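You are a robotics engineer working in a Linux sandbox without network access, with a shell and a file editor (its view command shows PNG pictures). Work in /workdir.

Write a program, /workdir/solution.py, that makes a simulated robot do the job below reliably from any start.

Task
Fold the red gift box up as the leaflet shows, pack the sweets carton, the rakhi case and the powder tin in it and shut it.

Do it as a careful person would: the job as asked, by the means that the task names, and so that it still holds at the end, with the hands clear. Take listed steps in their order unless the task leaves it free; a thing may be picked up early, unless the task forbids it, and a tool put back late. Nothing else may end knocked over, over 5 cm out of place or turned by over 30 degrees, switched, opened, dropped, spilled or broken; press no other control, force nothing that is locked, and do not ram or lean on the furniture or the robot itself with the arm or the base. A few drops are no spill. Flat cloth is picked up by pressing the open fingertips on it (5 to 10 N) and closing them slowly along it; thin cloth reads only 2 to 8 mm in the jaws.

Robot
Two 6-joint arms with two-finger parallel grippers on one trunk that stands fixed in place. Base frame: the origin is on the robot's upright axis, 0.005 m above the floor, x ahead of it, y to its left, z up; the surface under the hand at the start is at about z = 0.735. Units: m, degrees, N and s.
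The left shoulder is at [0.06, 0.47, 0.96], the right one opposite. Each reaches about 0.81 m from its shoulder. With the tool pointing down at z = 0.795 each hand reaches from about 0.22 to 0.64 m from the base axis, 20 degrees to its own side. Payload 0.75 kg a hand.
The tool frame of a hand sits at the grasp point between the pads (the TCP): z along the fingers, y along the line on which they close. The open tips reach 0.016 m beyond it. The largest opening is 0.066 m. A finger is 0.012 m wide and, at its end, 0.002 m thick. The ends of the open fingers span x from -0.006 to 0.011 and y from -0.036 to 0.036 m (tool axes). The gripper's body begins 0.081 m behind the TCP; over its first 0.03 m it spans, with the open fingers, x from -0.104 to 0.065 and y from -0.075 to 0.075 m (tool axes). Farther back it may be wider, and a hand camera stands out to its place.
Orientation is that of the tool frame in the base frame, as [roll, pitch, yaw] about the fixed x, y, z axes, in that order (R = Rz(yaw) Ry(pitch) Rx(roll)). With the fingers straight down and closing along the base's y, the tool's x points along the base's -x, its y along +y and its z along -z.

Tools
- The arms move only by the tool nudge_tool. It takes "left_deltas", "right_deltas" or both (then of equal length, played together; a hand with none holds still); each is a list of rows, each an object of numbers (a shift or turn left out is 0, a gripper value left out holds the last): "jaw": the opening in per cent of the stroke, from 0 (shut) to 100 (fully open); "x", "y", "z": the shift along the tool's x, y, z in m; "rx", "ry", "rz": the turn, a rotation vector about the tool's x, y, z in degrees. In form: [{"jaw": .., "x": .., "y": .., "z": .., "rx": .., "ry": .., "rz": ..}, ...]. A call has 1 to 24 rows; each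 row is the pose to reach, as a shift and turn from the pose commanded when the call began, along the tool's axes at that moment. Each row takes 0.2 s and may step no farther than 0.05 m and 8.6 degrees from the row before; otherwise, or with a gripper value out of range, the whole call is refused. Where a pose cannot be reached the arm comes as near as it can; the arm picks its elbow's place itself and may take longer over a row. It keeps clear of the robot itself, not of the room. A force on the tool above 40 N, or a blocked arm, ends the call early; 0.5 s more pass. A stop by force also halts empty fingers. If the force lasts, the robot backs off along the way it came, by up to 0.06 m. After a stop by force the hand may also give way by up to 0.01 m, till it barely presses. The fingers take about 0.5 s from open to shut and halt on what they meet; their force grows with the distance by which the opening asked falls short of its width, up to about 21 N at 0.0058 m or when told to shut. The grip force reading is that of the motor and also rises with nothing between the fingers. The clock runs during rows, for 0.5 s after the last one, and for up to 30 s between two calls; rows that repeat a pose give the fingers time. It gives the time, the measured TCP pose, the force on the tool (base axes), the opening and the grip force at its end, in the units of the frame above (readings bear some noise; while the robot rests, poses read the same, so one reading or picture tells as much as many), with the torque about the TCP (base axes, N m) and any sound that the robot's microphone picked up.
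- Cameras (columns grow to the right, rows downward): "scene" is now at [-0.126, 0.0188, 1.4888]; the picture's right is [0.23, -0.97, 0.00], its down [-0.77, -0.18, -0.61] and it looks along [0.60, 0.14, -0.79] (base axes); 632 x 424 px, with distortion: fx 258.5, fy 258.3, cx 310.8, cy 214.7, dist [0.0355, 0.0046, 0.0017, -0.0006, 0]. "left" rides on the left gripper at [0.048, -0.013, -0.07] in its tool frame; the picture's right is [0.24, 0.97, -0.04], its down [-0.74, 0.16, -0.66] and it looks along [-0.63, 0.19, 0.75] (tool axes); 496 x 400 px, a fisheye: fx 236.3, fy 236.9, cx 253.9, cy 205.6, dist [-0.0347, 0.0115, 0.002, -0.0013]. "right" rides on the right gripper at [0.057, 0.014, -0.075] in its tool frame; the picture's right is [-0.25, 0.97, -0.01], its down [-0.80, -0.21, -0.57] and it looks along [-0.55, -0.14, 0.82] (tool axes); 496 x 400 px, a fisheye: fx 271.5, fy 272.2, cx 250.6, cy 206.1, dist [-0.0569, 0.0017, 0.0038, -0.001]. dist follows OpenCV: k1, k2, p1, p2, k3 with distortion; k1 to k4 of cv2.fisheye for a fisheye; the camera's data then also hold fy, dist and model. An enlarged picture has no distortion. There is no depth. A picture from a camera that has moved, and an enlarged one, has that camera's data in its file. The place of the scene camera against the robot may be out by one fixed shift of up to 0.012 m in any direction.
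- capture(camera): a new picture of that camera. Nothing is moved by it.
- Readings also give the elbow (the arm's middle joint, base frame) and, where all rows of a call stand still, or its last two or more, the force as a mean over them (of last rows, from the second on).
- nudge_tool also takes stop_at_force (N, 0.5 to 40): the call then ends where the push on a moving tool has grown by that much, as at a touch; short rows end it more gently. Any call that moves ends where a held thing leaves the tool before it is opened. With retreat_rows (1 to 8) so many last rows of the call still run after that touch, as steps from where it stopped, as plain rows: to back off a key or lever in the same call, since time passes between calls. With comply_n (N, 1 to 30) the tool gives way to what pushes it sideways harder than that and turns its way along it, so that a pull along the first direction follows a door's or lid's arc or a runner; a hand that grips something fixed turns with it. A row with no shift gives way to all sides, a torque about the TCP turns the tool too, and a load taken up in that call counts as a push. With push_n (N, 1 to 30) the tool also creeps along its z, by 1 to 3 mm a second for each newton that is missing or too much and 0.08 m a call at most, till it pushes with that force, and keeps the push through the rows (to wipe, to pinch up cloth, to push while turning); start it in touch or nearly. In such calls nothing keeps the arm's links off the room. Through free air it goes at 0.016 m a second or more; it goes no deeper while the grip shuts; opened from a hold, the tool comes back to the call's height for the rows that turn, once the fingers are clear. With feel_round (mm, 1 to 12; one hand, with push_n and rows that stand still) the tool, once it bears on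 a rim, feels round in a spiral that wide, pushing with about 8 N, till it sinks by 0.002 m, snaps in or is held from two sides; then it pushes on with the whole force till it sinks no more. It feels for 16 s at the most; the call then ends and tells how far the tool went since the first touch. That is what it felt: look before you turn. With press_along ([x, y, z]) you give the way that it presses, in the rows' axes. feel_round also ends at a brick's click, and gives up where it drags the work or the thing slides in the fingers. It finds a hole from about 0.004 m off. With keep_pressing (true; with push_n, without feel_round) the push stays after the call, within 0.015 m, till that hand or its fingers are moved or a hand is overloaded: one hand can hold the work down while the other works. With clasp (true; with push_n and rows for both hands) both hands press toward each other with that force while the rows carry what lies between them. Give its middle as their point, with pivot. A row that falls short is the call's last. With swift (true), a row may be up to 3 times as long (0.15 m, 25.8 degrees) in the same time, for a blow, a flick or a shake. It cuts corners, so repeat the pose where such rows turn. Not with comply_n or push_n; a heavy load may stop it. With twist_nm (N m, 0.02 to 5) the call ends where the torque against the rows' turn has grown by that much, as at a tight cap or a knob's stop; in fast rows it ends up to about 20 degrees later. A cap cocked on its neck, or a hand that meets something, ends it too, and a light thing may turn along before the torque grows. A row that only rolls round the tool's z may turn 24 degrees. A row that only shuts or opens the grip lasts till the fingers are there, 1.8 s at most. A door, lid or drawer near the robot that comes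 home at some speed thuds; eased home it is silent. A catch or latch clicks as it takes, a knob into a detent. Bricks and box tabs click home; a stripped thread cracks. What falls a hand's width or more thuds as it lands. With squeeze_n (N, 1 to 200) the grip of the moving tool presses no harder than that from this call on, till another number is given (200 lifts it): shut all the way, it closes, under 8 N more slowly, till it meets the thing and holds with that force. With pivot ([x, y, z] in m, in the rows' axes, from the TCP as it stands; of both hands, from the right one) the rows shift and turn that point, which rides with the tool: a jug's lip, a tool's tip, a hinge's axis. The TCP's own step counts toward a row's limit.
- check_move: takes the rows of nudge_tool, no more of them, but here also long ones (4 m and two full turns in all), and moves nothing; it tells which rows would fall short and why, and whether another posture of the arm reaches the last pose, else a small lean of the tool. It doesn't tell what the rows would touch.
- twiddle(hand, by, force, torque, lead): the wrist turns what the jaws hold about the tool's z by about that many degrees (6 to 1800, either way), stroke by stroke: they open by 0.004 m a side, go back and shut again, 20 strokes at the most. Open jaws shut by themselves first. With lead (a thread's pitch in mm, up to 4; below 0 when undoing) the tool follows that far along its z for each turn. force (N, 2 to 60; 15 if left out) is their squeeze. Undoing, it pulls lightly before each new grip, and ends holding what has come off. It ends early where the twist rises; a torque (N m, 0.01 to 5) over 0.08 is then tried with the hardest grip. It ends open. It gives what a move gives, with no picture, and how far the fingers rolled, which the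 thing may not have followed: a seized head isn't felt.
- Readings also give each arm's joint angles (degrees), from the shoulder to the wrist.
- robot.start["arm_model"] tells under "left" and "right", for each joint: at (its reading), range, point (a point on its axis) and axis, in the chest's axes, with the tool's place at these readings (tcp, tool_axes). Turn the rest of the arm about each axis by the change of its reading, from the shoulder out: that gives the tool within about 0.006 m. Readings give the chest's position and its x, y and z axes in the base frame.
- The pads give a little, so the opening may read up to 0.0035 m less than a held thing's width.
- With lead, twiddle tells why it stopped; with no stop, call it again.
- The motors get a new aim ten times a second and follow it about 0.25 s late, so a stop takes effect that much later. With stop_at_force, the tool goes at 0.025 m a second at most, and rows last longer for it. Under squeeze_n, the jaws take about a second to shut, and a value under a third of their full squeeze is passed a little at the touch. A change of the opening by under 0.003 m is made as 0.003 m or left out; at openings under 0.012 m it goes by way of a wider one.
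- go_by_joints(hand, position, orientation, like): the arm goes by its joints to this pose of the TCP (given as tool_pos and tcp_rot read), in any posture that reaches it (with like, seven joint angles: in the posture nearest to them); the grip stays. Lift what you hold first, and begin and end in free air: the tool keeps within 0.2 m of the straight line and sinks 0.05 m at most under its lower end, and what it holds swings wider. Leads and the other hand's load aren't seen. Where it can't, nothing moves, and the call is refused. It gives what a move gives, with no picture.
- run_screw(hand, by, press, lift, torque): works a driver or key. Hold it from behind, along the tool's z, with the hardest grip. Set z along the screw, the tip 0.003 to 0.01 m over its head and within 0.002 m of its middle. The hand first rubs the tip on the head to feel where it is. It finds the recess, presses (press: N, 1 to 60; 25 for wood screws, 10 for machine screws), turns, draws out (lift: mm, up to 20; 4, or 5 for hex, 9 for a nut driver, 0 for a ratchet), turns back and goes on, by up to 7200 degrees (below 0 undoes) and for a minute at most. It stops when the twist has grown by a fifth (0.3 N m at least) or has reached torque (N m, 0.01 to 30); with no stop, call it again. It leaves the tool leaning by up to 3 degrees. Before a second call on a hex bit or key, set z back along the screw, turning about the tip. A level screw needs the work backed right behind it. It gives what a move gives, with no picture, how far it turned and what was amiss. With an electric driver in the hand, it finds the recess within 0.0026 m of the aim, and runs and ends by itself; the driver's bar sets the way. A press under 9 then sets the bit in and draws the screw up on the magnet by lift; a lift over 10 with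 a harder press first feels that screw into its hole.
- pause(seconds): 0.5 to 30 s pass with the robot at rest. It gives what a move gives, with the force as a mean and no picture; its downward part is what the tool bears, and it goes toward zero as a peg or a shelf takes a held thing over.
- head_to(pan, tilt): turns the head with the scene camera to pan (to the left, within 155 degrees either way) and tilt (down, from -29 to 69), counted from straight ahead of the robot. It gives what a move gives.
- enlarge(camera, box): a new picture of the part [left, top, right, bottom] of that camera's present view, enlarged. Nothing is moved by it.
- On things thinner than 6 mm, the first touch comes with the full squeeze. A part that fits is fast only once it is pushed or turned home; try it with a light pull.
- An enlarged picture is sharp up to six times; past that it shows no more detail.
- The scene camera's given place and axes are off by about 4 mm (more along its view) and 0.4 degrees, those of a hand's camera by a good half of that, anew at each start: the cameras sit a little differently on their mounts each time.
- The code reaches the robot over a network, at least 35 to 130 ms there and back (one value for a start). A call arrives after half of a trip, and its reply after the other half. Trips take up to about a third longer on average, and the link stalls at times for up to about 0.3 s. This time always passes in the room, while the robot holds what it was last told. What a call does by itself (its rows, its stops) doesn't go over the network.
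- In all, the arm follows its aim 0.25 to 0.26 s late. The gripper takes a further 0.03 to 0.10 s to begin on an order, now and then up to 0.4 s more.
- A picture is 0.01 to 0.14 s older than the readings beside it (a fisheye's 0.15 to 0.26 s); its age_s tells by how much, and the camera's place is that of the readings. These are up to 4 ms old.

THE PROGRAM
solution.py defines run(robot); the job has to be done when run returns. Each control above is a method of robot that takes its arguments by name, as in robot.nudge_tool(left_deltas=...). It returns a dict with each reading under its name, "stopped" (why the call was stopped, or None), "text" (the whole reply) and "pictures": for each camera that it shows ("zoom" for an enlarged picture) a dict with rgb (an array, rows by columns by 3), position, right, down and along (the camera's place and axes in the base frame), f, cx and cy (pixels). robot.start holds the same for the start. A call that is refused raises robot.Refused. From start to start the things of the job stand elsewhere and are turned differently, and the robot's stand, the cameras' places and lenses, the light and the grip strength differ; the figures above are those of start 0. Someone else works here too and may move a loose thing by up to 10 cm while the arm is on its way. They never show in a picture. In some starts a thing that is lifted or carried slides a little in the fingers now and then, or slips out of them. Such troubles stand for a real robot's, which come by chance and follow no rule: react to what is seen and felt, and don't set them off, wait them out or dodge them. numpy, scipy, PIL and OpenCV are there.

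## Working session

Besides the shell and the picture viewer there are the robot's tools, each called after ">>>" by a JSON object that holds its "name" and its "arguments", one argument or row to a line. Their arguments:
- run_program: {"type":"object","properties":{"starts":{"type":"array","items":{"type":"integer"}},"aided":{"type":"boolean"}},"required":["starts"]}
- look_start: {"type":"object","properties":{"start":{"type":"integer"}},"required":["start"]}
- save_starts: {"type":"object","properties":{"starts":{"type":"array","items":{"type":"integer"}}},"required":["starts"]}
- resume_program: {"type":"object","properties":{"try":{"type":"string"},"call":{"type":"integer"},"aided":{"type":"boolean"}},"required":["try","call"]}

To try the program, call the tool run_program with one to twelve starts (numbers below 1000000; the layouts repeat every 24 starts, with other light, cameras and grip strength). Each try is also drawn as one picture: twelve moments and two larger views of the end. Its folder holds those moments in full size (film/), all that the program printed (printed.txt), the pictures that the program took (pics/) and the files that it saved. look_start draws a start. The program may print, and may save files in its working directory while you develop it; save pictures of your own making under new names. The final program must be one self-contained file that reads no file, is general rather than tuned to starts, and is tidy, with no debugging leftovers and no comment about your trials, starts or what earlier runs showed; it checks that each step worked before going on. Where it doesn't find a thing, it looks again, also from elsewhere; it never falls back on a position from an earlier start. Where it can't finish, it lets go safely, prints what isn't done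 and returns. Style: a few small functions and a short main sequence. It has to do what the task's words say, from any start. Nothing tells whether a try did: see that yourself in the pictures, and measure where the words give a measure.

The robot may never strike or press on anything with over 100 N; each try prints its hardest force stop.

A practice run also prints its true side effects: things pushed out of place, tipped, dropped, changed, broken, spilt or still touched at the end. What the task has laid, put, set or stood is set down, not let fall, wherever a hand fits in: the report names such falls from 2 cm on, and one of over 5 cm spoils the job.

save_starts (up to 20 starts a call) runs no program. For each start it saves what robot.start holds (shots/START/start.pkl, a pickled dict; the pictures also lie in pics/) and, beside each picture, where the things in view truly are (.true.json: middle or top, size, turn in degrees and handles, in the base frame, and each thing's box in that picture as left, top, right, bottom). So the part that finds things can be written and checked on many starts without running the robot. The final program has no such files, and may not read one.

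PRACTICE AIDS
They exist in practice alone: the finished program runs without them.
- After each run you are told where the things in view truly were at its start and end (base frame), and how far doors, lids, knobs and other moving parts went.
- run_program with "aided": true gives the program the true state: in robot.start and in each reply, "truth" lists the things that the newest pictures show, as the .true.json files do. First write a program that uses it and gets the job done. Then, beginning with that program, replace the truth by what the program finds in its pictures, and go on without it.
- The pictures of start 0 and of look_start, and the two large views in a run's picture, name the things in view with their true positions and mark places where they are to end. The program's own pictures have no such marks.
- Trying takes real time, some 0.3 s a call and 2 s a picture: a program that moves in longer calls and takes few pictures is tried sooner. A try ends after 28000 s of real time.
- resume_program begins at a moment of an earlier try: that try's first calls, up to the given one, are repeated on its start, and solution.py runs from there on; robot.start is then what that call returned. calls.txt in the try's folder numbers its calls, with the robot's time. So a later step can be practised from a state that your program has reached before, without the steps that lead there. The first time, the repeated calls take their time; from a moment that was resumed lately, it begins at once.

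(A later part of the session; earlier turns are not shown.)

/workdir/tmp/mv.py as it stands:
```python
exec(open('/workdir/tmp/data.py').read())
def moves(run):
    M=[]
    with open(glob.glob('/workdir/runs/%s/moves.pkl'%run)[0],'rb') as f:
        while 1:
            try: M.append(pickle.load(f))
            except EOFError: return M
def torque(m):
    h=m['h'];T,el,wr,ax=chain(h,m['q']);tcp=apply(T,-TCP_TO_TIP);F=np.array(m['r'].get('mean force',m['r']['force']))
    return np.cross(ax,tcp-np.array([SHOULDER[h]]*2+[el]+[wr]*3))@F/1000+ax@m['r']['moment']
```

```bash
cd /workdir && cat src/c_motion.py src/e_work.py
```

```text
# ---------------------------------------------------------------- moving

class Failed(Exception):
    """A step did not work."""


def require(condition, complaint):
    if not condition:
        raise Failed(complaint)


DECK = Block(pose([DECK_EDGE - 500, 0, 0]), [1000, 3000, DECK_TOP])
PLENTY = 25
ASTRAY = 13
FLIPS = np.eye(4), pose(R=rot(180 * Z))


def attitude(azimuth, lean, roll=0):
    """Fingers pointing down, leaning so that they point toward an azimuth, rolled about their length."""
    return rot(Z * azimuth) @ rot(-Y * lean) @ rot(Z * roll) @ DOWN


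def lean_of(T):
    return np.degrees(np.arccos(np.clip(-T[2, 2], -1, 1)))


def raised(T, height):
    return pose(Z * height) @ T


def bearing(v):
    return np.degrees(np.arctan2(v[1], v[0]))


def eased(hand, T):
    """A pose in free air, drawn in and turned about the fingertips as far as the joints need."""
    for _ in range(4):
        out = apply(T, -WRIST_TO_TIP) - SHOULDER[hand]
        T = pose(unit(out * [1, 1, 0]) * min(0, 590 - norm(out))) @ T
        q = joints(hand, T)
        T[:3, :3] = chain(hand, np.r_[q[:3], np.clip(q[3:], (-165, 16, -165), (165, 120, 165))])[0][:3, :3]
    return T


def shortfall(margins):
    return (np.maximum(PLENTY - np.asarray(margins), 0) ** 3).sum()


PARK = {"left": pose([250, 560, 1020], attitude(20, 0)), "right": pose([250, -600, 1020], attitude(-20, 0))}


class Rig:
    """The robot, with its arms' sag, friction and calibration errors made up for, and what it knows of the table."""

    def __init__(self, robot):
        self.robot, self.reply, self.belief = robot, robot.start, Belief()
        self.wide, self.table, self.blocks, self.heard = None, None, {}, ""
        self.command, self.sure, self.aim, self.heading, self.push, self.bias = {}, {}, {}, {}, {}, {}
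        for hand in HANDS:
            self.restart(hand, self.reading(hand))

    def restart(self, hand, command):
        self.command[hand], self.sure[hand], self.aim[hand] = command, True, self.q(hand)
        self.heading[hand], self.push[hand], self.bias[hand] = np.zeros(6), np.zeros(3), np.zeros(6)

    def lose_track(self, hand, push=(0, 0, 0)):
        """The robot has changed an arm's command: estimate it from where the arm is."""
        self.restart(hand, self.command_for(hand, self.q(hand), push, 0))
        self.sure[hand] = False

    def reading(self, hand):
        R = Rotation.from_euler("xyz", self.reply[hand + "_tcp_rot"], degrees=True).as_matrix()
        return pose(1000 * np.array(self.reply[hand + "_tool_pos"]), R) @ pose(TCP_TO_TIP)

    def q(self, hand):
        return joints(hand, self.reading(hand))

    def tip(self, hand):
        return true_tip(self.belief.x, hand, self.q(hand))

    def aimed(self, hand):
        return true_tip(self.belief.x, hand, self.aim[hand])

    def lag(self, hand):
        return norm((self.tip(hand) - self.aimed(hand))[:3, 3])

    def opening(self, hand):
        return 1000 * self.reply[hand + "_grip_width"]

    def solve(self, hand, T):
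        return joints(hand, inv(arm_base(self.belief.x, hand)) @ T) - self.belief.x[ERRORS[hand]][12:]

    def view(self, camera, window=None):
        reply = self.robot.enlarge(camera=camera, box=window) if window else self.robot.capture(camera=camera)
        picture = reply["pictures"]["zoom" if window else camera]
        return View(camera, picture, {h: self.q(h) for h in HANDS}, {h: self.opening(h) for h in HANDS})

    def close_up(self, point, half):
        """An enlarged picture from the head around a point."""
        u, v = self.wide.pixels(apply(inv(camera_pose(self.belief.x, self.wide)), point))
        height, width = self.wide.rgb.shape[:2]
        u, v = int(np.clip(u, 1.5 * half, width - 1.5 * half)), int(np.clip(v, half, height - half))
        return self.view("scene", [u - 3 * half // 2, v - half, u + 3 * half // 2, v + half])

    def overview(self):
        return self.close_up(apply(self.belief.box, (0, -55, 25)), 64)

    def look(self, *hands, doubts=(), shift=4):
        """Update the belief from the head and some hands, searching for the box if need be; returns how far it has moved."""
        belief, before = self.belief, self.belief.box
        views = [self.overview()] + [self.view(hand) for hand in hands]
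        belief.loosen(shift, shift / 2, hands)
        if belief.update(views, doubts) <= SEEN:
            believed, belief.x = belief.x, locate(belief.x, self.view("scene"), range(-45, 46, 3), 160)
            belief.loosen(10, 4)
            if belief.update([self.overview()] + views[1:], doubts, FOUND) <= FOUND:
                belief.x = believed
                raise Failed("the box doesn't look as it should")
        return norm(apply(belief.box, PANELS["floor"][1]) - apply(before, PANELS["floor"][1]), axis=1).max()

    def other_arm(self, hand, poses=()):
        """Balls that fill the arm which is not this hand's, where it is and at some poses to come."""
        other = OTHER[hand]
        balls = [arm_balls(other, joints(other, T), self.opening(other)) for T in [self.aimed(other), *poses]]
        return [np.concatenate(part) for part in zip(*balls)]

    def margins(self, hand, T, opening=66, other=None, force=0):
        """The margins that a pose leaves to the joints' ends, the table, the deck, the arm's foot, the things and the other arm.

        The command that presses down with a force has to clear the deck as well."""
        q = joints(hand, T)
        (centres, foot), (radii, foot_radius) = ((part[:-7], part[-1]) for part in arm_balls(hand, q, opening))
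        bulky = radii > 20
        margins = [(q[2] - 32) * 1.5, (68 - q[1]) * 5, (170 - q[2]) * 3, min(q[4] - 14, 122 - q[4]) * 2, 166 - abs(q[[3, 5]]).max(),
                   3 * (605 - norm(apply(T, -WRIST_TO_TIP) - SHOULDER[hand])), (centres[:, 2] - radii)[bulky].min() - self.belief.x[2] - 5,
                   (DECK.distance(centres) - radii).min(), (norm(centres - foot, axis=1) - radii).min() - foot_radius + 5]
        margins += [(block.distance(centres[bulky]) - radii[bulky]).min() for block in self.blocks.values()]
        if force:
            strained = arm_balls(hand, q - 1.6 * sag_and_friction(hand, q, -force * Z)[0], opening)[0][:-7]
            margins.append((DECK.distance(strained) - radii).min() + 3)
        if other:
            margins.append((norm(centres[:, None] - other[0], axis=2) - radii[:, None] - other[1]).min() - 8)
        return margins

    def cramp(self, hand, poses, *conditions):
        return shortfall(np.min([self.margins(hand, T, *conditions) for T in poses], axis=0))

    def on_table(self, points):
        """How far points lie, at the least, inside the ground that is known to be table."""
        return min(cv2.pointPolygonTest(self.table, (float(x), float(y)), True) for x, y, _ in points)

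    def wait(self, seconds):
        self.reply = self.robot.pause(seconds=seconds)

    def command_for(self, hand, q, push, heading):
        """The pose to command so that the joints, coming with a heading, rest at q while the fingertips push."""
        sag, friction = sag_and_friction(hand, q, push)
        return chain(hand, q - sag + friction * heading + self.bias[hand])[0]

    def stages(self, hand, path, step, jaws):
        """A path, with an opening at each pose, cut into short steps; the hand stays the way round that it is."""
        stages = [(self.aimed(hand), self.opening(hand))]
        for T, jaw in zip(path, jaws):
            start, opening = stages[-1]
            T = max((T @ flip for flip in FLIPS), key=lambda P: np.vdot(start[:3, :3], P[:3, :3]))
            n = max(norm((T - start)[:3, 3]) / step, norm(rotvec(inv(start) @ T)) / min(7, 1.2 * step),
                    abs(self.solve(hand, T) - self.solve(hand, start)).max() / 10)
            stages += [(blend(start, T, t), opening + t * (jaw - opening)) for t in np.linspace(0, 1, int(n - 1e-6) + 2)[1:]]
        return stages[1:]

    def rows(self, hand, path, step, jaw=None, push=(0, 0, 0)):
        """The commands that take the fingertips along a path and then push with a force.

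        jaw is the opening to take at once, or a list of openings to pass through, one for each pose."""
        stages = [(T, opening if np.ndim(jaw) else jaw, self.push[hand] if norm(push) else push)
                  for T, opening in self.stages(hand, path, step, jaw if np.ndim(jaw) else [0] * len(path))]
        commands = [(self.command[hand], None)]
        for T, opening, force in stages + [(*stages[-1][:2], push)] * (not np.allclose(stages[-1][2], push)):
            before, q = (self.aim[hand], self.push[hand]), self.solve(hand, T)
            strain = sag_and_friction(hand, q, before[1])[0] - sag_and_friction(hand, q, force)[0]
            heading = np.clip(self.heading[hand] + (q - before[0] + strain) / 0.06, -1, 1)
            if step < 10 and norm((self.command_for(hand, *before, heading) - commands[-1][0])[:3, 3]) > 4:
                commands.append((self.command_for(hand, *before, heading), None))
            commands.append((self.command_for(hand, q, force, heading), opening))
            self.aim[hand], self.push[hand], self.heading[hand] = q, np.array(force, float), heading
        rows = []
        for (A, _), (B, opening) in zip(commands, commands[1:]):
            n = int(max(norm((B - A)[:3, 3]) / 46, norm(rotvec(inv(A) @ B)) / 8.3)) + 1
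            rows += [(blend(A, B, (i + 1) / n), opening) for i in range(n)]
        return rows

    def send(self, hand, rows, **options):
        while rows:
            shifts = [inv(self.command[hand] @ pose(-TCP_TO_TIP)) @ T @ pose(-TCP_TO_TIP) for T, _ in rows[:24]]
            n = np.argmax([norm(rotvec(D)) > 100 for D in shifts] + [True])
            self.reply = self.robot.nudge_tool(**{hand + "_deltas": [delta(D, jaw) for D, (_, jaw) in zip(shifts[:n], rows)]}, **options)
            self.command[hand], rows = rows[n - 1][0], rows[n:]
            self.heard += "".join(line for line in self.reply["text"].splitlines() if "heard" in line)
            stopped, short = self.reply["stopped"], "out of reach" in self.reply["text"]
            if stopped:
                for halted in HANDS:
                    self.lose_track(halted)
                raise Failed(stopped)
            if short and not np.allclose(shifts, np.eye(4)):
                self.lose_track(hand, self.push[hand])
                raise Failed(f"the {hand} arm fell short")
            if short:  # a strained wrist gives way as the jaws open
                relaxed = self.command_for(hand, self.q(hand), np.zeros(3), 0)
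                self.command[hand], self.sure[hand] = pose(self.command[hand][:3, 3], relaxed[:3, :3]), False

    def move(self, hand, *path, step=25.0, jaw=None, squeeze=25, push=(0, 0, 0), rest=0):
        rows = self.rows(hand, path, step, jaw, push)
        self.send(hand, rows + rows[-1:] * rest, **({} if jaw is None else {"squeeze_n": squeeze}))

    def grip(self, hand, opening, squeeze=25):
        """Open or shut the jaws where they are; returns the opening."""
        self.send(hand, [(self.command[hand], opening)] * 3, squeeze_n=squeeze)
        return self.opening(hand)

    def clear_height(self):
        """Above this height the fingertips pass over the box and the gifts."""
        return max(edges_in_space(self.belief.x)[0][:, 2].max() + 35, self.belief.x[2] + 75)

    def across(self, hand, start, end, step=1000):
        """Poses along a straight line, turning the way that the joints allow."""
        first, last = (joints(hand, eased(hand, T)) for T in (start, end))
        n = int(max(abs(last - first).max() / 30, norm((end - start)[:3, 3]) / step))
        return [eased(hand, pose((start + t * (end - start))[:3, 3], chain(hand, first + t * (last - first))[0][:3, :3]))
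                for t in np.linspace(0, 1, n + 2)]

    def travel(self, hand, T, **options):
        """Go up, across and down to a pose; by way of the parking place if the commanded pose is in doubt."""
        if not self.sure[hand] and T is not PARK[hand]:
            self.park(hand)
        start, end = (raised(P, max(0, self.clear_height() - P[2, 3])) for P in (self.aimed(hand), T))
        self.move(hand, *self.across(hand, start, end), T, step=40, **options)

    def settle(self, hand, within=0.7):
        """In free air, correct the command until the fingertips are where they should be."""
        goal = self.aimed(hand)
        require(self.lag(hand) < ASTRAY, f"the {hand} hand isn't where it was sent")
        for _ in range(3):
            if self.lag(hand) < within:
                break
            friction = sag_and_friction(hand, self.q(hand))[1]
            lead = self.aim[hand] - self.q(hand) + friction * self.heading[hand]
            self.heading[hand] = np.clip(lead / friction, -1, 1)
            self.bias[hand] += lead - friction * self.heading[hand]
            self.aim[hand] = self.q(hand)
            self.move(hand, goal, step=9)

    def withdraw(self, hand, distance=50):
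        self.move(hand, eased(hand, self.aimed(hand) @ pose(-distance * Z)), rest=1)

    def parked(self, hand):
        return norm((self.aimed(hand) - PARK[hand])[:3, 3]) < 60

    def park(self, hand):
        if not self.parked(hand):
            self.travel(hand, PARK[hand])
        if not self.sure[hand]:
            self.home(hand)

    def home(self, hand):
        """Go by the joints to the parking place, which also makes the commanded pose known."""
        T = PARK[hand]
        self.reply = self.robot.go_by_joints(hand=hand, position=(apply(T, -TCP_TO_TIP) / 1000).tolist(),
                                             orientation=Rotation.from_matrix(T[:3, :3]).as_euler("xyz", degrees=True).tolist(),
                                             like=np.insert(joints(hand, T), 2, 0).tolist())
        self.restart(hand, T)


def delta(D, jaw):
    row = dict(zip(("x", "y", "z", "rx", "ry", "rz"), map(float, [*D[:3, 3] / 1000, *rotvec(D)])))
    return row if jaw is None else row | {"jaw": float(np.clip(jaw / 0.66, 0, 100))}


def let_go(rig):
    """Open the jaws a little, draw both hands back and park them."""
    for hand in HANDS:
        with suppress(Failed, rig.robot.Refused):
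            if not rig.parked(hand) and rig.opening(hand) > 0.4:
                rig.grip(hand, rig.opening(hand) + 16)
    for hand in HANDS[::-1]:
        for _ in range(5):
            with suppress(Failed, rig.robot.Refused):
                if not rig.parked(hand):
                    rig.withdraw(hand, 40)
                    lag = rig.lag(hand)
                    rig.lose_track(hand)
                    require(lag < ASTRAY, "the hand is still held up")
                rig.park(hand)
                break



# ---------------------------------------------------------------- working on the box, with poses in its frame

# What a hand has to do: any one of some ways, each a list of poses, taken either way round; each later way costs a toll more.
# It may have to press down there with a force.
Need = namedtuple("Need", "hand opening ways toll force", defaults=[0, 0])
SIDES = {"far side": pose((91, 0, CARD / 2), rot(-90 * Z)), "near side": pose((-91, 0, CARD / 2), rot(90 * Z))}
BEFORE = pose(-50 * Z)
DWELL = 9
STEEP = 43


def folded(angles):
    return panel_frames(np.eye(4), angles)


def astride(point, opening=0, tilt=0):
    """Jaws that close along y, tilted about x, with the fingertip of lesser y on a point (the other for a negative opening)."""
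    return pose(point, rot(X * tilt)) @ pose(Y * opening / 2, DOWN)


def slewed(way, yaws):
    """Variants of a way, with the hand turned about the vertical through its fingertips."""
    return [[about(T[:3, 3], Z * yaw) @ T for T in way] for yaw in yaws]


def choose(rig, need, boxes, other=None):
    """The way that leaves the most room with the box at some poses: its cramp and its poses."""
    ways = [[T @ flip for T in way] for way in need.ways for flip in FLIPS]
    cramps = [rig.cramp(need.hand, [box @ T for box in boxes for T in way], need.opening, other, need.force) + k // 2 * need.toll
              for k, way in enumerate(ways)]
    return min(cramps), ways[np.argmin(cramps)]


def best_way(rig, need, beside=()):
    """The poses of the way that leaves the most room, also to the other hand at some poses."""
    box = rig.belief.box
    return choose(rig, need, [box], rig.other_arm(need.hand, [box @ T for T in beside]))[1]


def follow(rig, hand, *path, push=(0, 0, 0), **options):
    box = rig.belief.box
    rig.move(hand, *[box @ T for T in path], push=box[:3, :3] @ push, **options)


def approach(rig, hand, T, jaw, doubts=()):
    """Go to a pose in free air, and make sure from there that the box is still in its place."""
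    rig.travel(hand, rig.belief.box @ T, jaw=jaw, rest=1)
    rig.settle(hand, ASTRAY)
    moved = rig.look(hand, doubts=doubts)
    require(moved < 40, "the box was moved")
    if moved > 8:
        follow(rig, hand, T)


def press(rig, need, force, beside=()):
    """Hold the box down; returns the hand's pose."""
    T = best_way(rig, need, beside)[0]
    approach(rig, need.hand, raised(T, 60), need.opening)
    follow(rig, need.hand, raised(T, 12))
    rig.settle(need.hand, 1.2)
    follow(rig, need.hand, T, step=4, push=-force * Z)
    return T


def side_grip(rig, name, y=0):
    """The pose for pinching a side that stands."""
    return pose(Y * y) @ SIDES[name] @ pose(R=rot(X * (rig.belief.angles[name] - 90))) @ astride(25 * Z)


def slide(rig, goal, grips):
    """Pinch a side and slide the box to another pose."""
    rig.park("left")
    grip = choose(rig, grips, [rig.belief.box, goal])[1][0]
    approach(rig, "right", raised(grip, 55), 36)
    follow(rig, "right", grip, step=15)
    require(rig.grip("right", 0) > 0.3, "the right hand missed the side")
    start = rig.belief.box
    rig.belief.x[[0, 1, 5]] = *goal[:2, 3], bearing(goal[:3, 0])
    rig.move("right", *[blend(start, goal, t) @ raised(grip, 2) for t in np.linspace(0, 1, 5)], goal @ grip, step=10)
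    rig.grip("right", 30)
    rig.withdraw("right", 70)
    rig.look("right", shift=10)


def make_room(rig, *needs):
    """If the hands would be cramped where the box is, and a side stands to take it by, slide it to a better place.

    Returns how often it was slid."""
    belief = rig.belief
    clear_of_lid = np.clip(belief.angles["back"] + belief.angles["lid"] - 55, 0, 50)
    grips = Need("right", 36, [[side_grip(rig, name, clear_of_lid)] for name in SIDES if belief.angles[name] > STEEP])
    points = apply(inv(belief.box), edges_in_space(belief.x)[0][::3])
    borne = np.r_[0.85 * PANELS["floor"][1], [(0, -150, 0), (0, points[:, 1].max(), 0)]]

    def clearances(box):
        return np.array([block.clearance(apply(box, points)) + 10 for block in [DECK, *rig.blocks.values()]]
                        + [rig.on_table(apply(box, borne)) + PLENTY + 15])

    def moved(change):
        return belief.box @ pose([*change[:2], 0], rot(Z * change[2] / 3))

    def cramp(box):
        return sum(choose(rig, need, [box])[0] for need in needs)

    def cost(change):
        lacking = np.maximum(PLENTY - clearances(belief.box), 0)
        passing = np.min([clearances(moved(t * change)) + (1 - t) * lacking for t in (1 / 3, 2 / 3, 1)], axis=0)
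        sliding = 3 * shortfall(passing) + 10 * norm(change) + choose(rig, grips, [belief.box, moved(change)])[0]
        return sliding + cramp(moved(change))

    for slides in range(3):
        worthwhile = 0.7 * cramp(belief.box) - 1500
        if not grips.ways or worthwhile < choose(rig, grips, [belief.box])[0]:
            return slides
        start = min(np.array(list(product((0, -70, 50), (0, -60, 60), (0, -60, 60)))), key=cost)
        best = minimize(cost, start, method="Nelder-Mead", options={"initial_simplex": start + 25 * np.eye(4, 3), "maxfev": 70})
        if best.fun > worthwhile:
            return slides
        slide(rig, moved(best.x), grips)
    return 3


def ramp(start, end, n=12):
    """States of the creases on the way from one to another."""
    return [start | {name: start[name] + t * (end[name] - start[name]) for name in end} for t in np.linspace(0, 1, n)]


def crease(rig, hand, name, grip, peak, rest):
    """Carry a pinched panel until its creases are overbent, let them take a set, bring it back to about that and let go."""
    angles = rig.belief.angles
    for key in rest:
        rig.belief.expect(key, rest[key], 8)
    follow(rig, hand, *[folded(state)[name] @ grip for state in ramp(angles, peak)], step=10)
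    rig.wait(DWELL)
    follow(rig, hand, *[folded(state)[name] @ grip for state in ramp(angles | peak, rest, 6)], step=12)
    rig.grip(hand, 26)
    rig.withdraw(hand, 60)


def bending(name, grips, angles, peak):
    frames = [folded(state)[name] for state in ramp(angles, peak, 6)]
    return Need("right", 20, [[frames[0] @ grip @ BEFORE] + [T @ grip for T in frames] for grip in grips], 500)


def bend(rig, name, grips, peak, rest):
    """Pinch a panel that stands free at one of some grips, given on the flat blank, and crease it."""
    def panel():
        return folded(rig.belief.angles)[name]

    grip = inv(panel()) @ best_way(rig, bending(name, grips, rig.belief.angles, peak))[1]
    approach(rig, "right", panel() @ grip @ BEFORE, 32)
    follow(rig, "right", panel() @ grip @ pose(-35 * Z), panel() @ grip, step=15)
    require(rig.grip("right", 0, 10) > 0.3, f"the right hand missed the {name}")
    crease(rig, "right", name, grip, peak, rest)
    rig.look("right", doubts=[name, "flap"] if "wing" in name else [name])
```

```bash
cd /workdir && ./lg 081_start7 | tail -45 | cut -c1-260; echo; ./lg 081_start9 | sed -n '/ 338 /,/next step 5/p' | cut -c1-260
```

```text
 grip bend r 0 [-93.1 114.3 30.5] [-91.8 114.3 30.6] w1.3 F11.2 [1 1 3]
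 wait [-64.7 38.7 31.6] [-65.7 37.9 31.6] w1.3 F11.3 [ 4 8 -5]
 251 peak {ns 90, nfe 142} (365, -255, 741, 9, 0)
 look 256 0.71 [ 357.1 -260. 8.7] (365, -255, 741, 9, 0) nfe 84/84.4
== saved 258 next step 4 t=443
 look 261 0.72 [ 355.7 -257.1 8.8] (364, -252, 740, 9, 0) 
 grip take_inner_wall r 0 [-93.5 -21.3 25.6] [-92.4 -21.3 25.6] w1.1 F20.8 [ 0 -2 2]
 grip take_inner_wall l 0 [-25. 156.4 81.7] [-24.4 155.6 82.8] w1.5 F12.8 [ 2 -4 -5]
 look 272 0.63 [ 361.5 -254.7 10.1] (369, -250, 741, 11, 0) rim 2/14.7 inner 45/30.0
 look 275 0.66 [ 361.1 -254.6 10.2] (369, -250, 741, 11, 0) rim 2/14.5 inner 45/30.5
 wait [-35.5 -40.5 1.5] [ -36.3 -106.3 1.7] w65.8 F0.1 [-1 -1 26]
 284 peak {front 69, rim -4, inner 0} (369, -250, 740, 11, 0)
 look 289 0.66 [ 360.5 -254.2 10.4] (369, -250, 740, 11, 0) front 38/37.3 inner 16/15.9
 slide [ 372.7 -256.7] -9
 look 293 0.68 [ 358.8 -262.9 11. ] (367, -259, 740, 11, 0) 
 grip slide r 0 [94.1 -0.1 24.9] [93. -0.1 24.9] w1.1 F21.4 [2 2 8]
 look 301 0.74 [ 373.1 -256.5 -8.5] (382, -252, 740, -8, 0) 
 look 304 0.71 [ 373.8 -256.6 -8.7] (382, -252, 740, -8, 0) 
 look 311 0.61 [ 373.3 -256.6 -8.5] (382, -252, 740, -8, 0) 
 !! 313 stopped in row 5 (left hand) the held thing left the tool; the commanded pose is now the measured one
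MISHAP stopped in row 5 (left hand) the held thing left the tool; the commanded pose is now the measured one [lock_front, roll_inner_wall, follow, move, send2, send0, send]
== saved 313 mishap t=546
 look 322 0.74 [ 369.2 -281.1 -6. ] (377, -277, 740, -5, 0) front 51/? inner 45/? ns 81/83.2
 look 325 0.77 [ 369.1 -280.9 -6. ] (377, -277, 740, -5, 0) 
 slide [ 368.2 -261.2] -9
 look 329 0.72 [ 369.1 -280.9 -6. ] (377, -277, 740, -5, 0) 
 grip slide r 0 [92. 0.2 26. ] [90.9 0.2 26. ] w1.1 F21.1 [1 0 4]
 look 336 0.66 [ 367. -261.5 -8.3] (375, -257, 740, -8, 0) 
 look 339 0.72 [ 367. -261.6 -8.3] (375, -257, 740, -8, 0) 
 look 348 0.67 [ 367. -261.3 -8.1] (375, -257, 740, -8, 0) 
 !! 350 stopped in row 3 (left hand) the held thing left the tool; the commanded pose is now the measured one
MISHAP stopped in row 3 (left hand) the held thing left the tool; the commanded pose is now the measured one [lock_front, pinch_inner_wall, approach, travel, move, send2, send0, send]
== saved 350 mishap t=612
 look 360 0.63 [ 362. -278.3 -6.5] (370, -274, 740, -6, 0) rim 7/? inner 24/?
 look 363 0.76 [ 361.8 -278.1 -6.4] (370, -274, 740, -6, 0) rim 15/2.1 inner 45/56.9 nfe 81/84.5
 slide [ 366.3 -265.5] -8
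 look 367 0.71 [ 361.8 -278.2 -6.4] (370, -274, 740, -6, 0) rim 15/2.1 inner 45/56.9
 grip slide r 0 [91.5 1.6 25.8] [90.4 1.6 25.8] w1.1 F21.0 [0 0 6]
 look 374 0.71 [ 365.7 -267.4 -7.4] (374, -263, 740, -7, 0) rim 15/2.1 inner 45/56.8
 look 377 0.74 [ 366.2 -267.6 -7.6] (374, -263, 740, -7, 0) inner 46/56.8
 look 384 0.65 [ 366. -267.6 -7.5] (375, -263, 740, -7, 0) rim 9/2.1 inner 50/56.8
 !! 385 stopped in row 22 (left hand) the held thing left the tool; the commanded pose is now the measured one
MISHAP stopped in row 22 (left hand) the held thing left the tool; the commanded pose is now the measured one [lock_front, roll_inner_wall, follow, move, send2, send0, send]
== saved 385 mishap t=679
 386 end {front 88, rim 9, inner 111, back 0, lid 0, fs 85, ffe 89, fbe -2, ns 85, nfe 89, nbe 0} (375, -263, 740, -7, 0)

 look 338 0.58 [ 370.7 -259.5 -8.9] (372, -260, 746, -9, 0) fbe 0/-10.8
 !! 340 stopped in row 5 (left hand) the held thing left the tool; the commanded pose is now the measured one
MISHAP stopped in row 5 (left hand) the held thing left the tool; the commanded pose is now the measured one [lock_front, roll_inner_wall, follow, move, send2, send0, send]
== saved 340 mishap t=615
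 look 349 0.53 [ 367.6 -277.2 -6.6] (367, -283, 746, -7, 0) front 57/? rim 6/? inner 52/? fbe 0/-10.8
 look 352 0.69 [ 366.7 -282.4 -6.6] (367, -283, 746, -7, 0) front 51/51.2 rim 13/11.6 inner 36/38.2 fbe 0/-10.8
 slide [ 366.1 -263.1] -8
 look 356 0.67 [ 366.7 -282.4 -6.7] (367, -283, 746, -7, 0) fbe 0/-10.8
 grip slide r 0 [89. -1.2 22.6] [88.2 -1.2 22.6] w0.8 F28.4 [-7 -3 2]
 look 363 0.68 [ 365.7 -260.6 -8.1] (367, -262, 746, -8, 0) fbe 0/-10.8
 look 366 0.68 [ 365.5 -260.7 -8.1] (367, -262, 746, -8, 0) fbe 0/-10.8
 look 374 0.65 [ 365.7 -260.8 -8. ] (367, -262, 746, -8, 0) fbe 0/-10.8
 look 378 0.57 [ 366.2 -261.7 -7.9] (367, -263, 746, -8, 0) front 91/90.6 rim 12/24.6 inner 103/91.0 ffe 84/93.1 fbe 0/-10.8 nfe 83/91.8
 grip pinch_inner_wall r 0 [61.5 73.1 26.1] [61.6 62.8 26.1] w10.3 F15.8 [-6 -4 5]
 grip pinch_inner_wall r 0 [60.6 69.1 14.3] [60.6 64.2 14.3] w4.9 F28.2 [-3 -2 4]
 grip pinch_inner_wall r 0 [60.6 69.1 14.3] [60.6 64.2 14.3] w4.9 F28.6 [-3 -1 5]
 look 392 0.68 [ 361.3 -266.6 -7.7] (363, -268, 746, -8, 0) rim 90/54.0 inner 90/125.5 ffe 90/90.0 fbe 0/-10.8 ns 88/88.2 nfe 90/90.0
 !! 399 heard click, click
 grip latch r 7 [64.8 79. 13.5] [64.9 68. 13.5] w11.0 F0.0 [0 0 2]
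 400 {front 90, rim 94, inner 86} (363, -267, 750, -8, 3)
 grip lock_front r 26 [65.5 85.9 13.4] [65.6 60.1 13.4] w25.8 F0.1 [-3 -2 2]
 404 {front 90, rim 93, inner 86} (360, -263, 746, -10, 0)
 look 407 0.75 [ 359.7 -262.5 -9.9] (360, -263, 746, -10, 0) fbe 0/-10.8
== saved 407 next step 5 t=724
```

```bash
cd /workdir && ./lg 081_start5 | cut -c1-260; cat tmp/q.py; cat dev/devtools.py
```

```text
== saved 32 next step 1 t=45
 look 36 0.94 [ 458.6 -100.1 20. ] (456, -101, 742, 20, 0) 
 wait [-125.2 -48.2 31.3] [-85.3 -48.3 2.3] w49.3 F0.1 [-5 -4 15]
 45 peak {ns 12} (456, -100, 742, 20, 0)
 look 51 0.86 [460.8 -98.1 20.1] (458, -99, 742, 20, 0) ns 9/12.3
 wait [-122.9 -45.9 36.8] [-86.6 -46. 3.2] w49.5 F2.5 [-12 -10 13]
 60 peak {ns 60} (459, -97, 742, 20, 0)
 look 67 0.72 [466.6 -95. 19.8] (464, -96, 742, 20, 0) ns 35/31.6
 wait [-89.4 -49.2 2.4] [-115.9 -49.1 27.1] w36.2 F0.0 [-14 -11 14]
 76 peak {ns 84} (464, -95, 742, 20, 0)
 look 82 0.79 [468.7 -93. 19.9] (466, -94, 742, 20, 0) ns 49/46.8
 slide [ 440.4 -141.8] 22
 look 88 0.71 [468.8 -92.9 20. ] (466, -94, 742, 20, 0) 
 grip slide r 0 [-106.1 1.1 20. ] [-106.1 1.1 20. ] w0.0 F25.8 [-3 -3 4]
MISHAP the right hand missed the s [make_room, slide, slide, require]
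== saved 90 mishap t=151
 look 99 0.92 [471.1 -93.5 19.4] (469, -94, 742, 20, 0) ns 27/23.6
 wait [-89.3 1.1 3.8] [-122.6 0.8 28.2] w41.3 F9.8 [-14 -13 14]
 108 peak {ns 64} (471, -92, 742, 20, 0)
 look 114 0.7 [475.6 -91.5 19.4] (473, -92, 742, 20, 0) ns 36/33.8
 wait [-91.5 0.5 2.3] [-119.7 0.4 22.7] w34.8 F0.0 [-14 -14 13]
 122 peak {ns 79} (471, -92, 742, 20, 0)
 look 128 0.73 [477.2 -89.8 19.6] (475, -90, 742, 20, 0) ns 44/42.2
 slide [ 454.3 -131.4] 15
 look 134 0.72 [477.3 -89.7 19.7] (475, -90, 742, 20, 0) 
 grip slide r 0 [-107.6 -0.8 19.1] [-108.1 -0.7 18.5] w0.8 F0.0 [-2 -5 5]
 !! 139 right hand out of reach, approached as fas the arm can row 3 (row 3 the arm would meet the robots body; short by 0.018 m and 0.0 degrees)
MISHAP the right arm fell short [make_room, slide, slide, withdraw, move, send2, send0, send]
== saved 139 mishap t=240
 !! 141 right hand out of reach, approached as fas the arm can row 1 (row 1 the arm would meet the robots body; short by 0.022 m and 0.0 degrees)
 !! 142 right hand out of reach, approached as fas the arm can row 1 (row 1 the arm would meet the robots body; short by 0.023 m and 0.0 degrees)
 !! 143 right hand out of reach, approached as fas the arm can row 1 (row 1 the arm would meet the robots body; short by 0.023 m and 0.0 degrees)
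 !! 144 right hand out of reach, approached as fas the arm can row 1 (row 1 the arm would meet the robots body; short by 0.022 m and 0.0 degrees)
 !! 145 right hand out of reach, approached as fas the arm can row 1 (row 1 the arm would meet the robots body; short by 0.023 m and 0.0 degrees)
 look 155 0.04 0.92 [447. -98.7 25. ] (444, -99, 742, 25, 0) ns 25/21.0
MISHAP the box was moved [raise_ss, approach, require]
== saved 155 mishap t=262
 156 end {front 0, rim 0, inner 0, back 0, lid 0, fs 0, fbe 0, ns 21, nfe 0, nbe 0, nwing 0} (444, -99, 742, 25, 0)
import sys
exec(open('/workdir/tmp/mv.py').read())
run,a,b,st=sys.argv[1],int(sys.argv[2]),int(sys.argv[3]),int(sys.argv[4])
x=pickle.load(open(glob.glob('/workdir/runs/%s/state%d.pkl'%(run,st))[0],'rb'))['x'];B=inv(pose(x[:3],rot(Z*x[5])))
np.set_printoptions(precision=1,suppress=True,linewidth=200)
for m in moves(run):
    if a<=m['n']<=b:
        h=m['h'];T=B@true_tip(x,h,m['q']);A=B@true_tip(x,h,m['aim'])
        print(m['n'],h[0],m['fn'][-4:-2],T[:3,3],'lag',(T-A)[:3,3],'dq',m['q']-m['aim'],'w%.1f F%.0f'%(1000*m['r']['grip_width'],m['r']['grasp_force']),np.round(m['r']['force']).astype(int))
import pickle,time,traceback
np.set_printoptions(precision=1,suppress=True,linewidth=200)
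TN={'front wall':'front','wall top':'rim','inner wall':'inner','back wall':'back','lid':'lid','lid flap':'flap'}
for a,b in(('left','far'),('right','near')):
    for c,d in(('side','side'),('front ear','front ear'),('back ear','back ear'),('lid wing','wing')): TN[a+' '+c]=b+' '+d
def log(*a):
    with open('log.txt','a') as f: print(*a,file=f)
def truth_of(r):
    A={TN[t['name'][13:]]:t['now'] for t in r.get('truth',[]) if t['name'][13:] in TN}
    b=[t for t in r.get('truth',[]) if t['name']=='red gift box']
    return A,(b and (*[round(1000*c) for c in b[0]['centre']],round(wrap(b[0]['yaw']+180)),b[0]['tilt']))
def overlay(x,v):
    im=np.ascontiguousarray(v.data['rgb'][...,::-1]);i,px,n,o=visible_edges(x,v)
    for p,k in zip(px,o): im[int(round(p[1])),int(round(p[0]))]=(255,0,0) if k else (0,255,0)
    return im
class Spy:
    def __init__(s,r): s.r=r;s.start=r.start;s.Refused=r.Refused;s.last=r.start;s.n=0
    def __getattr__(s,k):
        def f(**a):
            s.n+=1;s.last=r=getattr(s.r,k)(**a)
            for l in r['text'].split('\n'):
                if any(w in l for w in('sound','heard','click','thud','short','stopp','microph')): log('  !!',s.n,l[:160])
            return r
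        return f
def slim(v): return {k:w for k,w in v.__dict__.items() if k!='rgb'}
def fat(d): return View(d['camera'],d['data'],d['q'],d['openings'])
def save(rig,tag=''):
    d={k:v for k,v in rig.__dict__.items() if k not in('robot','belief','wide','blocks','reply')}
    pickle.dump(d|{'x':rig.belief.x,'cov':rig.belief.cov,'w':rig.wide and slim(rig.wide),'b':{k:(b.frame,b.size) for k,b in rig.blocks.items()}},open('state%d.pkl'%rig.robot.n,'wb'))
    if tag: log('== saved',rig.robot.n,tag,'t=%.0f'%rig.reply['time_s'])
def load(robot,path):
    rig=Rig(Spy(robot));d=pickle.load(open(path,'rb'));rig.belief.x=d.pop('x');rig.belief.cov=d.pop('cov');rig.wide=fat(d.pop('w'));rig.blocks={k:Block(*b) for k,b in d.pop('b',{}).items()};rig.__dict__.update(d)
    rig.robot.n=int(path.split('state')[-1][:-4]);return rig
def fing(rig,h='right'):
    T=inv(rig.belief.box)@rig.tip(h);j=rig.opening(h);p=apply(T,[(0,j/2,0),(0,-j/2,0)])
    return '%s %s w%.1f F%.1f %s'%(p[0],p[1],j,rig.reply[h+'_grasp_force'],np.round(rig.reply[h+'_force']).astype(int))
def tr(rig,tag,cam,*names):
    rig.overview() if cam=='scene' else rig.view(cam)
    A,b=truth_of(rig.robot.last);log('  ',rig.robot.n,tag,{k:round(A[k]) for k in CREASES if k in A and (k in names or names==('',))},b)
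_look,_view,_update=Rig.look,Rig.view,Belief.update
TRUTHS,SHARES,LAST=[],[],{}
def view2(rig,*a):
    v=_view(rig,*a);v.truth=rig.robot.last.get('truth',[]);v.x=rig.belief.x.copy();v.cov=rig.belief.cov.astype('f4');TRUTHS.append(truth_of(rig.robot.last))
    d=slim(v);d['data']=dict(d['data'],rgb=cv2.imencode('.png',d['data']['rgb'])[1]);pickle.dump(d,open('v%03d.pkl'%rig.robot.n,'wb'));return v
def update2(b,*a):
    s=_update(b,*a);SHARES.append(round(float(s),2));return s
def look2(rig,*cams,**k):
    TRUTHS.clear();SHARES.clear();bel=rig.belief
    try: return _look(rig,*cams,**k)
    finally:
        A={};b=None
        for a,bb in TRUTHS: A.update(a);b=bb or b
        show=[n for n,v in bel.angles.items() if abs(v-LAST.get(n,0))>3 or abs(A.get(n,v)-v)>4];LAST.update({n:bel.angles[n] for n in show})
        save(rig);log('   look',rig.robot.n,*SHARES,bel.x[[0,1,5]],b or '',' '.join('%s %.0f/%s'%(n,bel.angles[n],A.get(n,'?')) for n in show))
Rig.look,Rig.view,Belief.update=look2,view2,update2
_send0=Rig.send
def send0(rig,h,rows,**k):
    d=dict(h=h,cmd=rows[-1][0],aim=rig.aim[h].copy(),push=rig.push[h].copy(),heading=rig.heading[h].copy(),bias=rig.bias[h].copy(),prev=rows[-2][0] if len(rows)>1 else rig.command[h],fn=[f.name for f in traceback.extract_stack()[-7:-1]])
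    try: _send0(rig,h,rows,**k)
    finally:
        with open('moves.pkl','ab') as f: pickle.dump(d|dict(n=rig.robot.n,q=rig.q(h),r={k[len(h)+1:]:v for k,v in rig.reply.items() if k.startswith(h)}),f)
Rig.send=send0
```

```bash
cd /workdir && python3 tmp/q.py 081_start7 309 316 311; python3 tmp/q.py 081_start7 346 352 348;  python3 tmp/q.py 081_start7 382 386 384; python3 tmp/q.py 081_start9 336 341 338; python3 tmp/q.py 081_start9 372 384 374; python3 tmp/q.py 081_start1 375 386 377; python3 tmp/q.py 081_start1 404 411 409; python3 tmp/q.py 081_start1 432 437 435; ./lg 081_start1 | sed -n '/ 360 /,$p' | cut -c1-220
```

```text
309 l ['approach', 'travel'] [-62.2 176.5  56.7] lag [-1.1  3.2 -2.6] dq [ 0.1 -0.2  0.8 -0.5 -0.2  0.6] w30.3 F0 [0 1 3]
313 l ['roll_inner_wall', 'follow'] [-58.3  65.4  41.7] lag [ 3.7 -2.   9.8] dq [ 0.1 -0.8  0.1 -0.2 -0.6 -0.1] w31.8 F1 [ 1 -1  2]
314 l ['let_go', 'grip2'] [-58.3  65.3  41.7] lag [ 0.  -0.1 -0. ] dq [-0.   0.  -0.1  0.   0.  -0. ] w47.9 F1 [ 1 -1  0]
315 r ['let_go', 'grip2'] [-34.1 -72.4   2.1] lag [-0.1 -0.  -0. ] dq [ 0. -0.  0.  0. -0.  0.] w66.0 F0 [-1  0  4]
316 r ['let_go', 'withdraw'] [-34.9 -74.2  40.1] lag [-1.2 -1.6 -2. ] dq [ 0.2  0.   0.6 -0.8 -0.7  1. ] w66.0 F0 [ 1  0 -8]
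346 l ['approach', 'travel'] [-61.5 148.8  76.8] lag [ 0.2 -0.9 -0.2] dq [-0.   0.2 -0.3  0.   0.1  0.2] w29.8 F0 [1 0 4]
349 l ['roll_inner_wall', 'follow'] [-60.6  65.4  40.6] lag [ 1.4 -2.1  8.8] dq [-0.  -0.6 -0.2  0.4  0.1  0.1] w33.4 F2 [ 0 -2  9]
350 r ['approach', 'travel'] [-36.7 -71.2  39.5] lag [ -98.7 -140.2  -55.5] dq [ -6.6 -16.9  43.4   0.1 -26.6  -6.8] w43.8 F0 [-1  0  0]
351 l ['let_go', 'grip2'] [-61.6  65.   38.9] lag [-0.2  0.1  0. ] dq [ 0.  -0.   0.  -0.1  0.   0.1] w48.8 F1 [-4  7  1]
352 r ['let_go', 'grip2'] [-36.1 -70.9  39.3] lag [ 0.7  0.3 -0.2] dq [ 0.1  0.1 -0.  -0.2 -0.2  0.3] w59.8 F0 [ 5  1 -1]
382 l ['approach', 'travel'] [-62.3 141.2  79.4] lag [-0.4  0.7  0.2] dq [-0.  -0.2  0.4 -0.1 -0.2  0.3] w29.7 F0 [ 0 -1  4]
385 l ['roll_inner_wall', 'follow'] [-61.8  65.   37.8] lag [ 0.2 -2.5  5.9] dq [-0.1 -0.3 -0.2  0.  -0.   0.4] w31.5 F2 [-5  7  0]
336 l ['approach', 'travel'] [-63.6 177.7  44.9] lag [-1.3 -1.4 -4.1] dq [-0.2  0.5 -0.1 -0.7 -0.3  0.5] w30.0 F0 [-1  1  4]
340 l ['roll_inner_wall', 'follow'] [-56.4  64.7  43. ] lag [ 5.6 -2.8 11.1] dq [ 0.3 -0.5 -0.5 -0.5 -0.4  0.7] w31.9 F3 [0 1 2]
341 l ['let_go', 'grip2'] [-56.5  64.7  43. ] lag [-0.1 -0.  -0. ] dq [-0. -0.  0.  0. -0. -0.] w47.9 F0 [1 0 0]
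372 l ['approach', 'travel'] [-62.5 150.6  76.7] lag [ 0.1  0.7 -0. ] dq [ 0.1 -0.1  0.2 -0.6 -0.   1. ] w30.0 F0 [ 2 -2  4]
375 l ['roll_inner_wall', 'follow'] [-60.6  63.6  42.5] lag [ 1.4 -3.9 10.6] dq [-0.1 -0.4 -1.   0.6  0.5 -0.3] w32.3 F3 [ 1  2 11]
376 r ['approach', 'travel'] [63.7 68.8 92.8] lag [ 1.7 -0.2 -2.2] dq [-0.3  0.3 -0.1  0.4 -0.4 -0.5] w44.1 F0 [-1 -1  2]
379 r ['pinch_inner_wall', 'follow'] [62.7 67.8 92. ] lag [ 0.4  0.4 -3. ] dq [-0.2  0.2  0.2  0.4 -0.7 -0.4] w44.1 F0 [10  8 -4]
380 r ['pinch_inner_wall', 'settle'] [62.8 67.7 94.9] lag [ 0.5  0.4 -0.1] dq [-0.1 -0.   0.1  0.3 -0.2 -0.3] w44.1 F0 [ 2  2 -7]
381 r ['pinch_inner_wall', 'follow'] [62.3 66.1 45.2] lag [-0.  -1.2  1.3] dq [-0.1 -0.1 -0.   0.1  0.4 -0.5] w44.1 F0 [1 1 4]
382 r ['pinch_inner_wall', 'follow'] [64.5 65.6 29.5] lag [ 2.1 -1.7  4.5] dq [-0.3 -0.6  0.1 -0.1  0.2 -0.3] w44.5 F1 [ 0 -1  7]
383 l ['pinch_inner_wall', 'follow'] [-61.8 117.1  92.4] lag [ 0.3 -0.4  0.5] dq [-0.1 -0.  -0.1  0.3 -0.1 -0.2] w37.2 F0 [  8 -16  -4]
384 r ['pinch_inner_wall', 'grip2'] [61.9 67.4 26.1] lag [-0.5  0.1  1.1] dq [ 0.1 -0.2  0.1 -0.  -0.  -0.2] w10.3 F16 [-6 -4  5]
375 l ['approach', 'travel'] [-60.3 174.7  57.2] lag [ 1.6  1.4 -1.7] dq [ 0.3  0.3 -0.2 -0.3  0.3  0.6] w30.1 F0 [ 1 -1  4]
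379 l ['roll_inner_wall', 'follow'] [-55.5  65.6  45.4] lag [ 6.5 -1.9 13.5] dq [ 0.4 -0.9 -0.4 -0.6 -0.   1.1] w33.5 F3 [ 3  0 12]
380 r ['approach', 'travel'] [60.1 67.6 96.6] lag [-1.9 -1.4  1.6] dq [-0.  -0.7  1.   0.3 -0.4 -0. ] w45.6 F0 [-13 -10   0]
383 r ['pinch_inner_wall', 'follow'] [60.  72.  96.6] lag [-1.7 -1.2  1.7] dq [ 0.  -0.7  0.9  0.2 -0.3 -0.2] w45.6 F0 [-11  -9  -1]
384 r ['pinch_inner_wall', 'settle'] [61.  73.7 93.9] lag [-0.7  0.5 -1. ] dq [ 0.   0.1  0.1  0.2 -0.1 -0.3] w45.6 F0 [-12  -9   0]
385 r ['pinch_inner_wall', 'follow'] [62.4 78.2 48.1] lag [0.7 5.  4.2] dq [ 0.3  0.2 -1.2  0.   0.6  0.4] w42.8 F0 [2 2 3]
386 l ['let_go', 'grip2'] [-55.9  67.2  38.9] lag [ 0.2 -0.2  0.1] dq [ 0.   0.   0.  -0.2 -0.1  0.2] w48.7 F0 [ 4 -4  1]
404 r ['press', 'settle'] [-36.2 -73.2  10.6] lag [-1.2 -1.1 -2.9] dq [ 0.1  0.5 -0.1 -0.2  0.2  0.4] w66.0 F0 [-2 -1 -8]
405 r ['press', 'settle'] [-34.8 -71.6  13.4] lag [ 0.3  0.4 -0.1] dq [-0.   0.1 -0.1  0.1  0.  -0.1] w66.0 F0 [ 6  4 -5]
406 r ['press', 'follow'] [-35.1 -72.9   1.4] lag [-0.1 -0.8 -0.1] dq [-0.1 -0.1  0.2  0.1 -0.1 -0.3] w65.4 F0 [-2 -1 24]
407 l ['approach', 'travel'] [-64.7 142.   74.1] lag [-2.6  5.  -5.7] dq [ 0.2 -0.1  1.  -0.8 -0.   1. ] w29.8 F0 [-4  6  3]
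410 l ['roll_inner_wall', 'follow'] [-60.8  52.6  68.5] lag [  1.2 -14.9  36.6] dq [-0.7 -2.5 -1.1  0.3  0.  -1.1] w31.3 F0 [-2  5 27]
411 l ['let_go', 'grip2'] [-59.1  49.4  73.3] lag [  2.9 -18.1  41.4] dq [-0.8 -2.7 -1.  -0.  -1.3 -0.5] w45.3 F0 [ 1 -5 22]
433 l ['approach', 'travel'] [-64.2 125.8  74.5] lag [-2.1  1.1 -5.4] dq [-0.1  0.4  0.1  0.2  0.2 -0.2] w29.5 F0 [-4  7  3]
436 l ['roll_inner_wall', 'follow'] [-61.2  52.3  67. ] lag [  0.8 -15.1  35.1] dq [-0.7 -2.4 -0.9 -0.6 -0.6  0. ] w32.2 F0 [ 1 -5 19]
 look 360 0.78 [ 395.9 -198.9 -13.8] (388, -197, 744, -14, 0) rim 2/16.3 inner 45/28.1
 wait [-36.4 -38.4 1.2] [ -36.1 -104.1 1.2] w65.7 F0.1 [-1 0 19]
 369 peak {front 65, rim 1, inner -2} (387, -196, 744, -13, 0)
 look 374 0.78 [ 394.6 -196.7 -12.7] (387, -195, 744, -12, 0) front 35/34.9 rim 0/5.1 inner 17/9.8
 look 377 0.78 [ 394.4 -196.5 -12.7] (387, -195, 744, -12, 0) rim 0/5.1 inner 17/9.8
 look 382 0.74 [ 394.3 -197.7 -12.5] (387, -197, 744, -12, 0) front 85/91.0 rim 11/21.5 inner 96/75.4 ffe 86/95.9 nfe 84/96.0
 !! 385 stopped in row 8 (left hand) the held thing left the tool; the commanded pose is now the measured one
MISHAP stopped in row 8 (left hand) the held thing left the tool; the commanded pose is now the measured one [lock_front, pinch_inner_wall, follow, move, send2, send0, send]
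== saved 385 mishap t=653
 look 394 0.84 [ 386.9 -210.3 -9.4] (379, -209, 744, -9, 0) front 51/? rim 7/? inner 57/?
 look 397 0.81 [ 386.9 -210.3 -9.4] (379, -209, 744, -9, 0) 
 look 401 0.79 [ 386.9 -210.3 -9.4] (379, -209, 744, -9, 0) 
 look 409 0.78 [ 386.9 -210.3 -9.4] (379, -209, 744, -9, 0) 
MISHAP the inner wall doesnt roll over [lock_front, roll_inner_wall, require]
== saved 410 mishap t=700
 look 419 0.79 [ 380. -214.1 -7.1] (372, -213, 744, -7, 0) front 46/? inner 69/?
 look 422 0.78 [ 380. -214.1 -7.1] (372, -213, 744, -7, 0) rim 4/21.1 inner 73/55.3
 look 426 0.75 [ 380.1 -214.1 -7.1] (372, -213, 744, -7, 0) inner 72/55.3
 look 435 0.66 [ 380.2 -213.8 -7.1] (373, -213, 744, -7, 0) rim 5/21.0 inner 72/55.3
MISHAP the inner wall doesnt roll over [lock_front, roll_inner_wall, require]
== saved 436 mishap t=750
 437 end {front 89, rim 41, inner 72, back 0, lid 0, fs 87, ffe 90, fbe 0, ns 88, nfe 90, nbe -1} (373, -213, 744, -7, 0)
```

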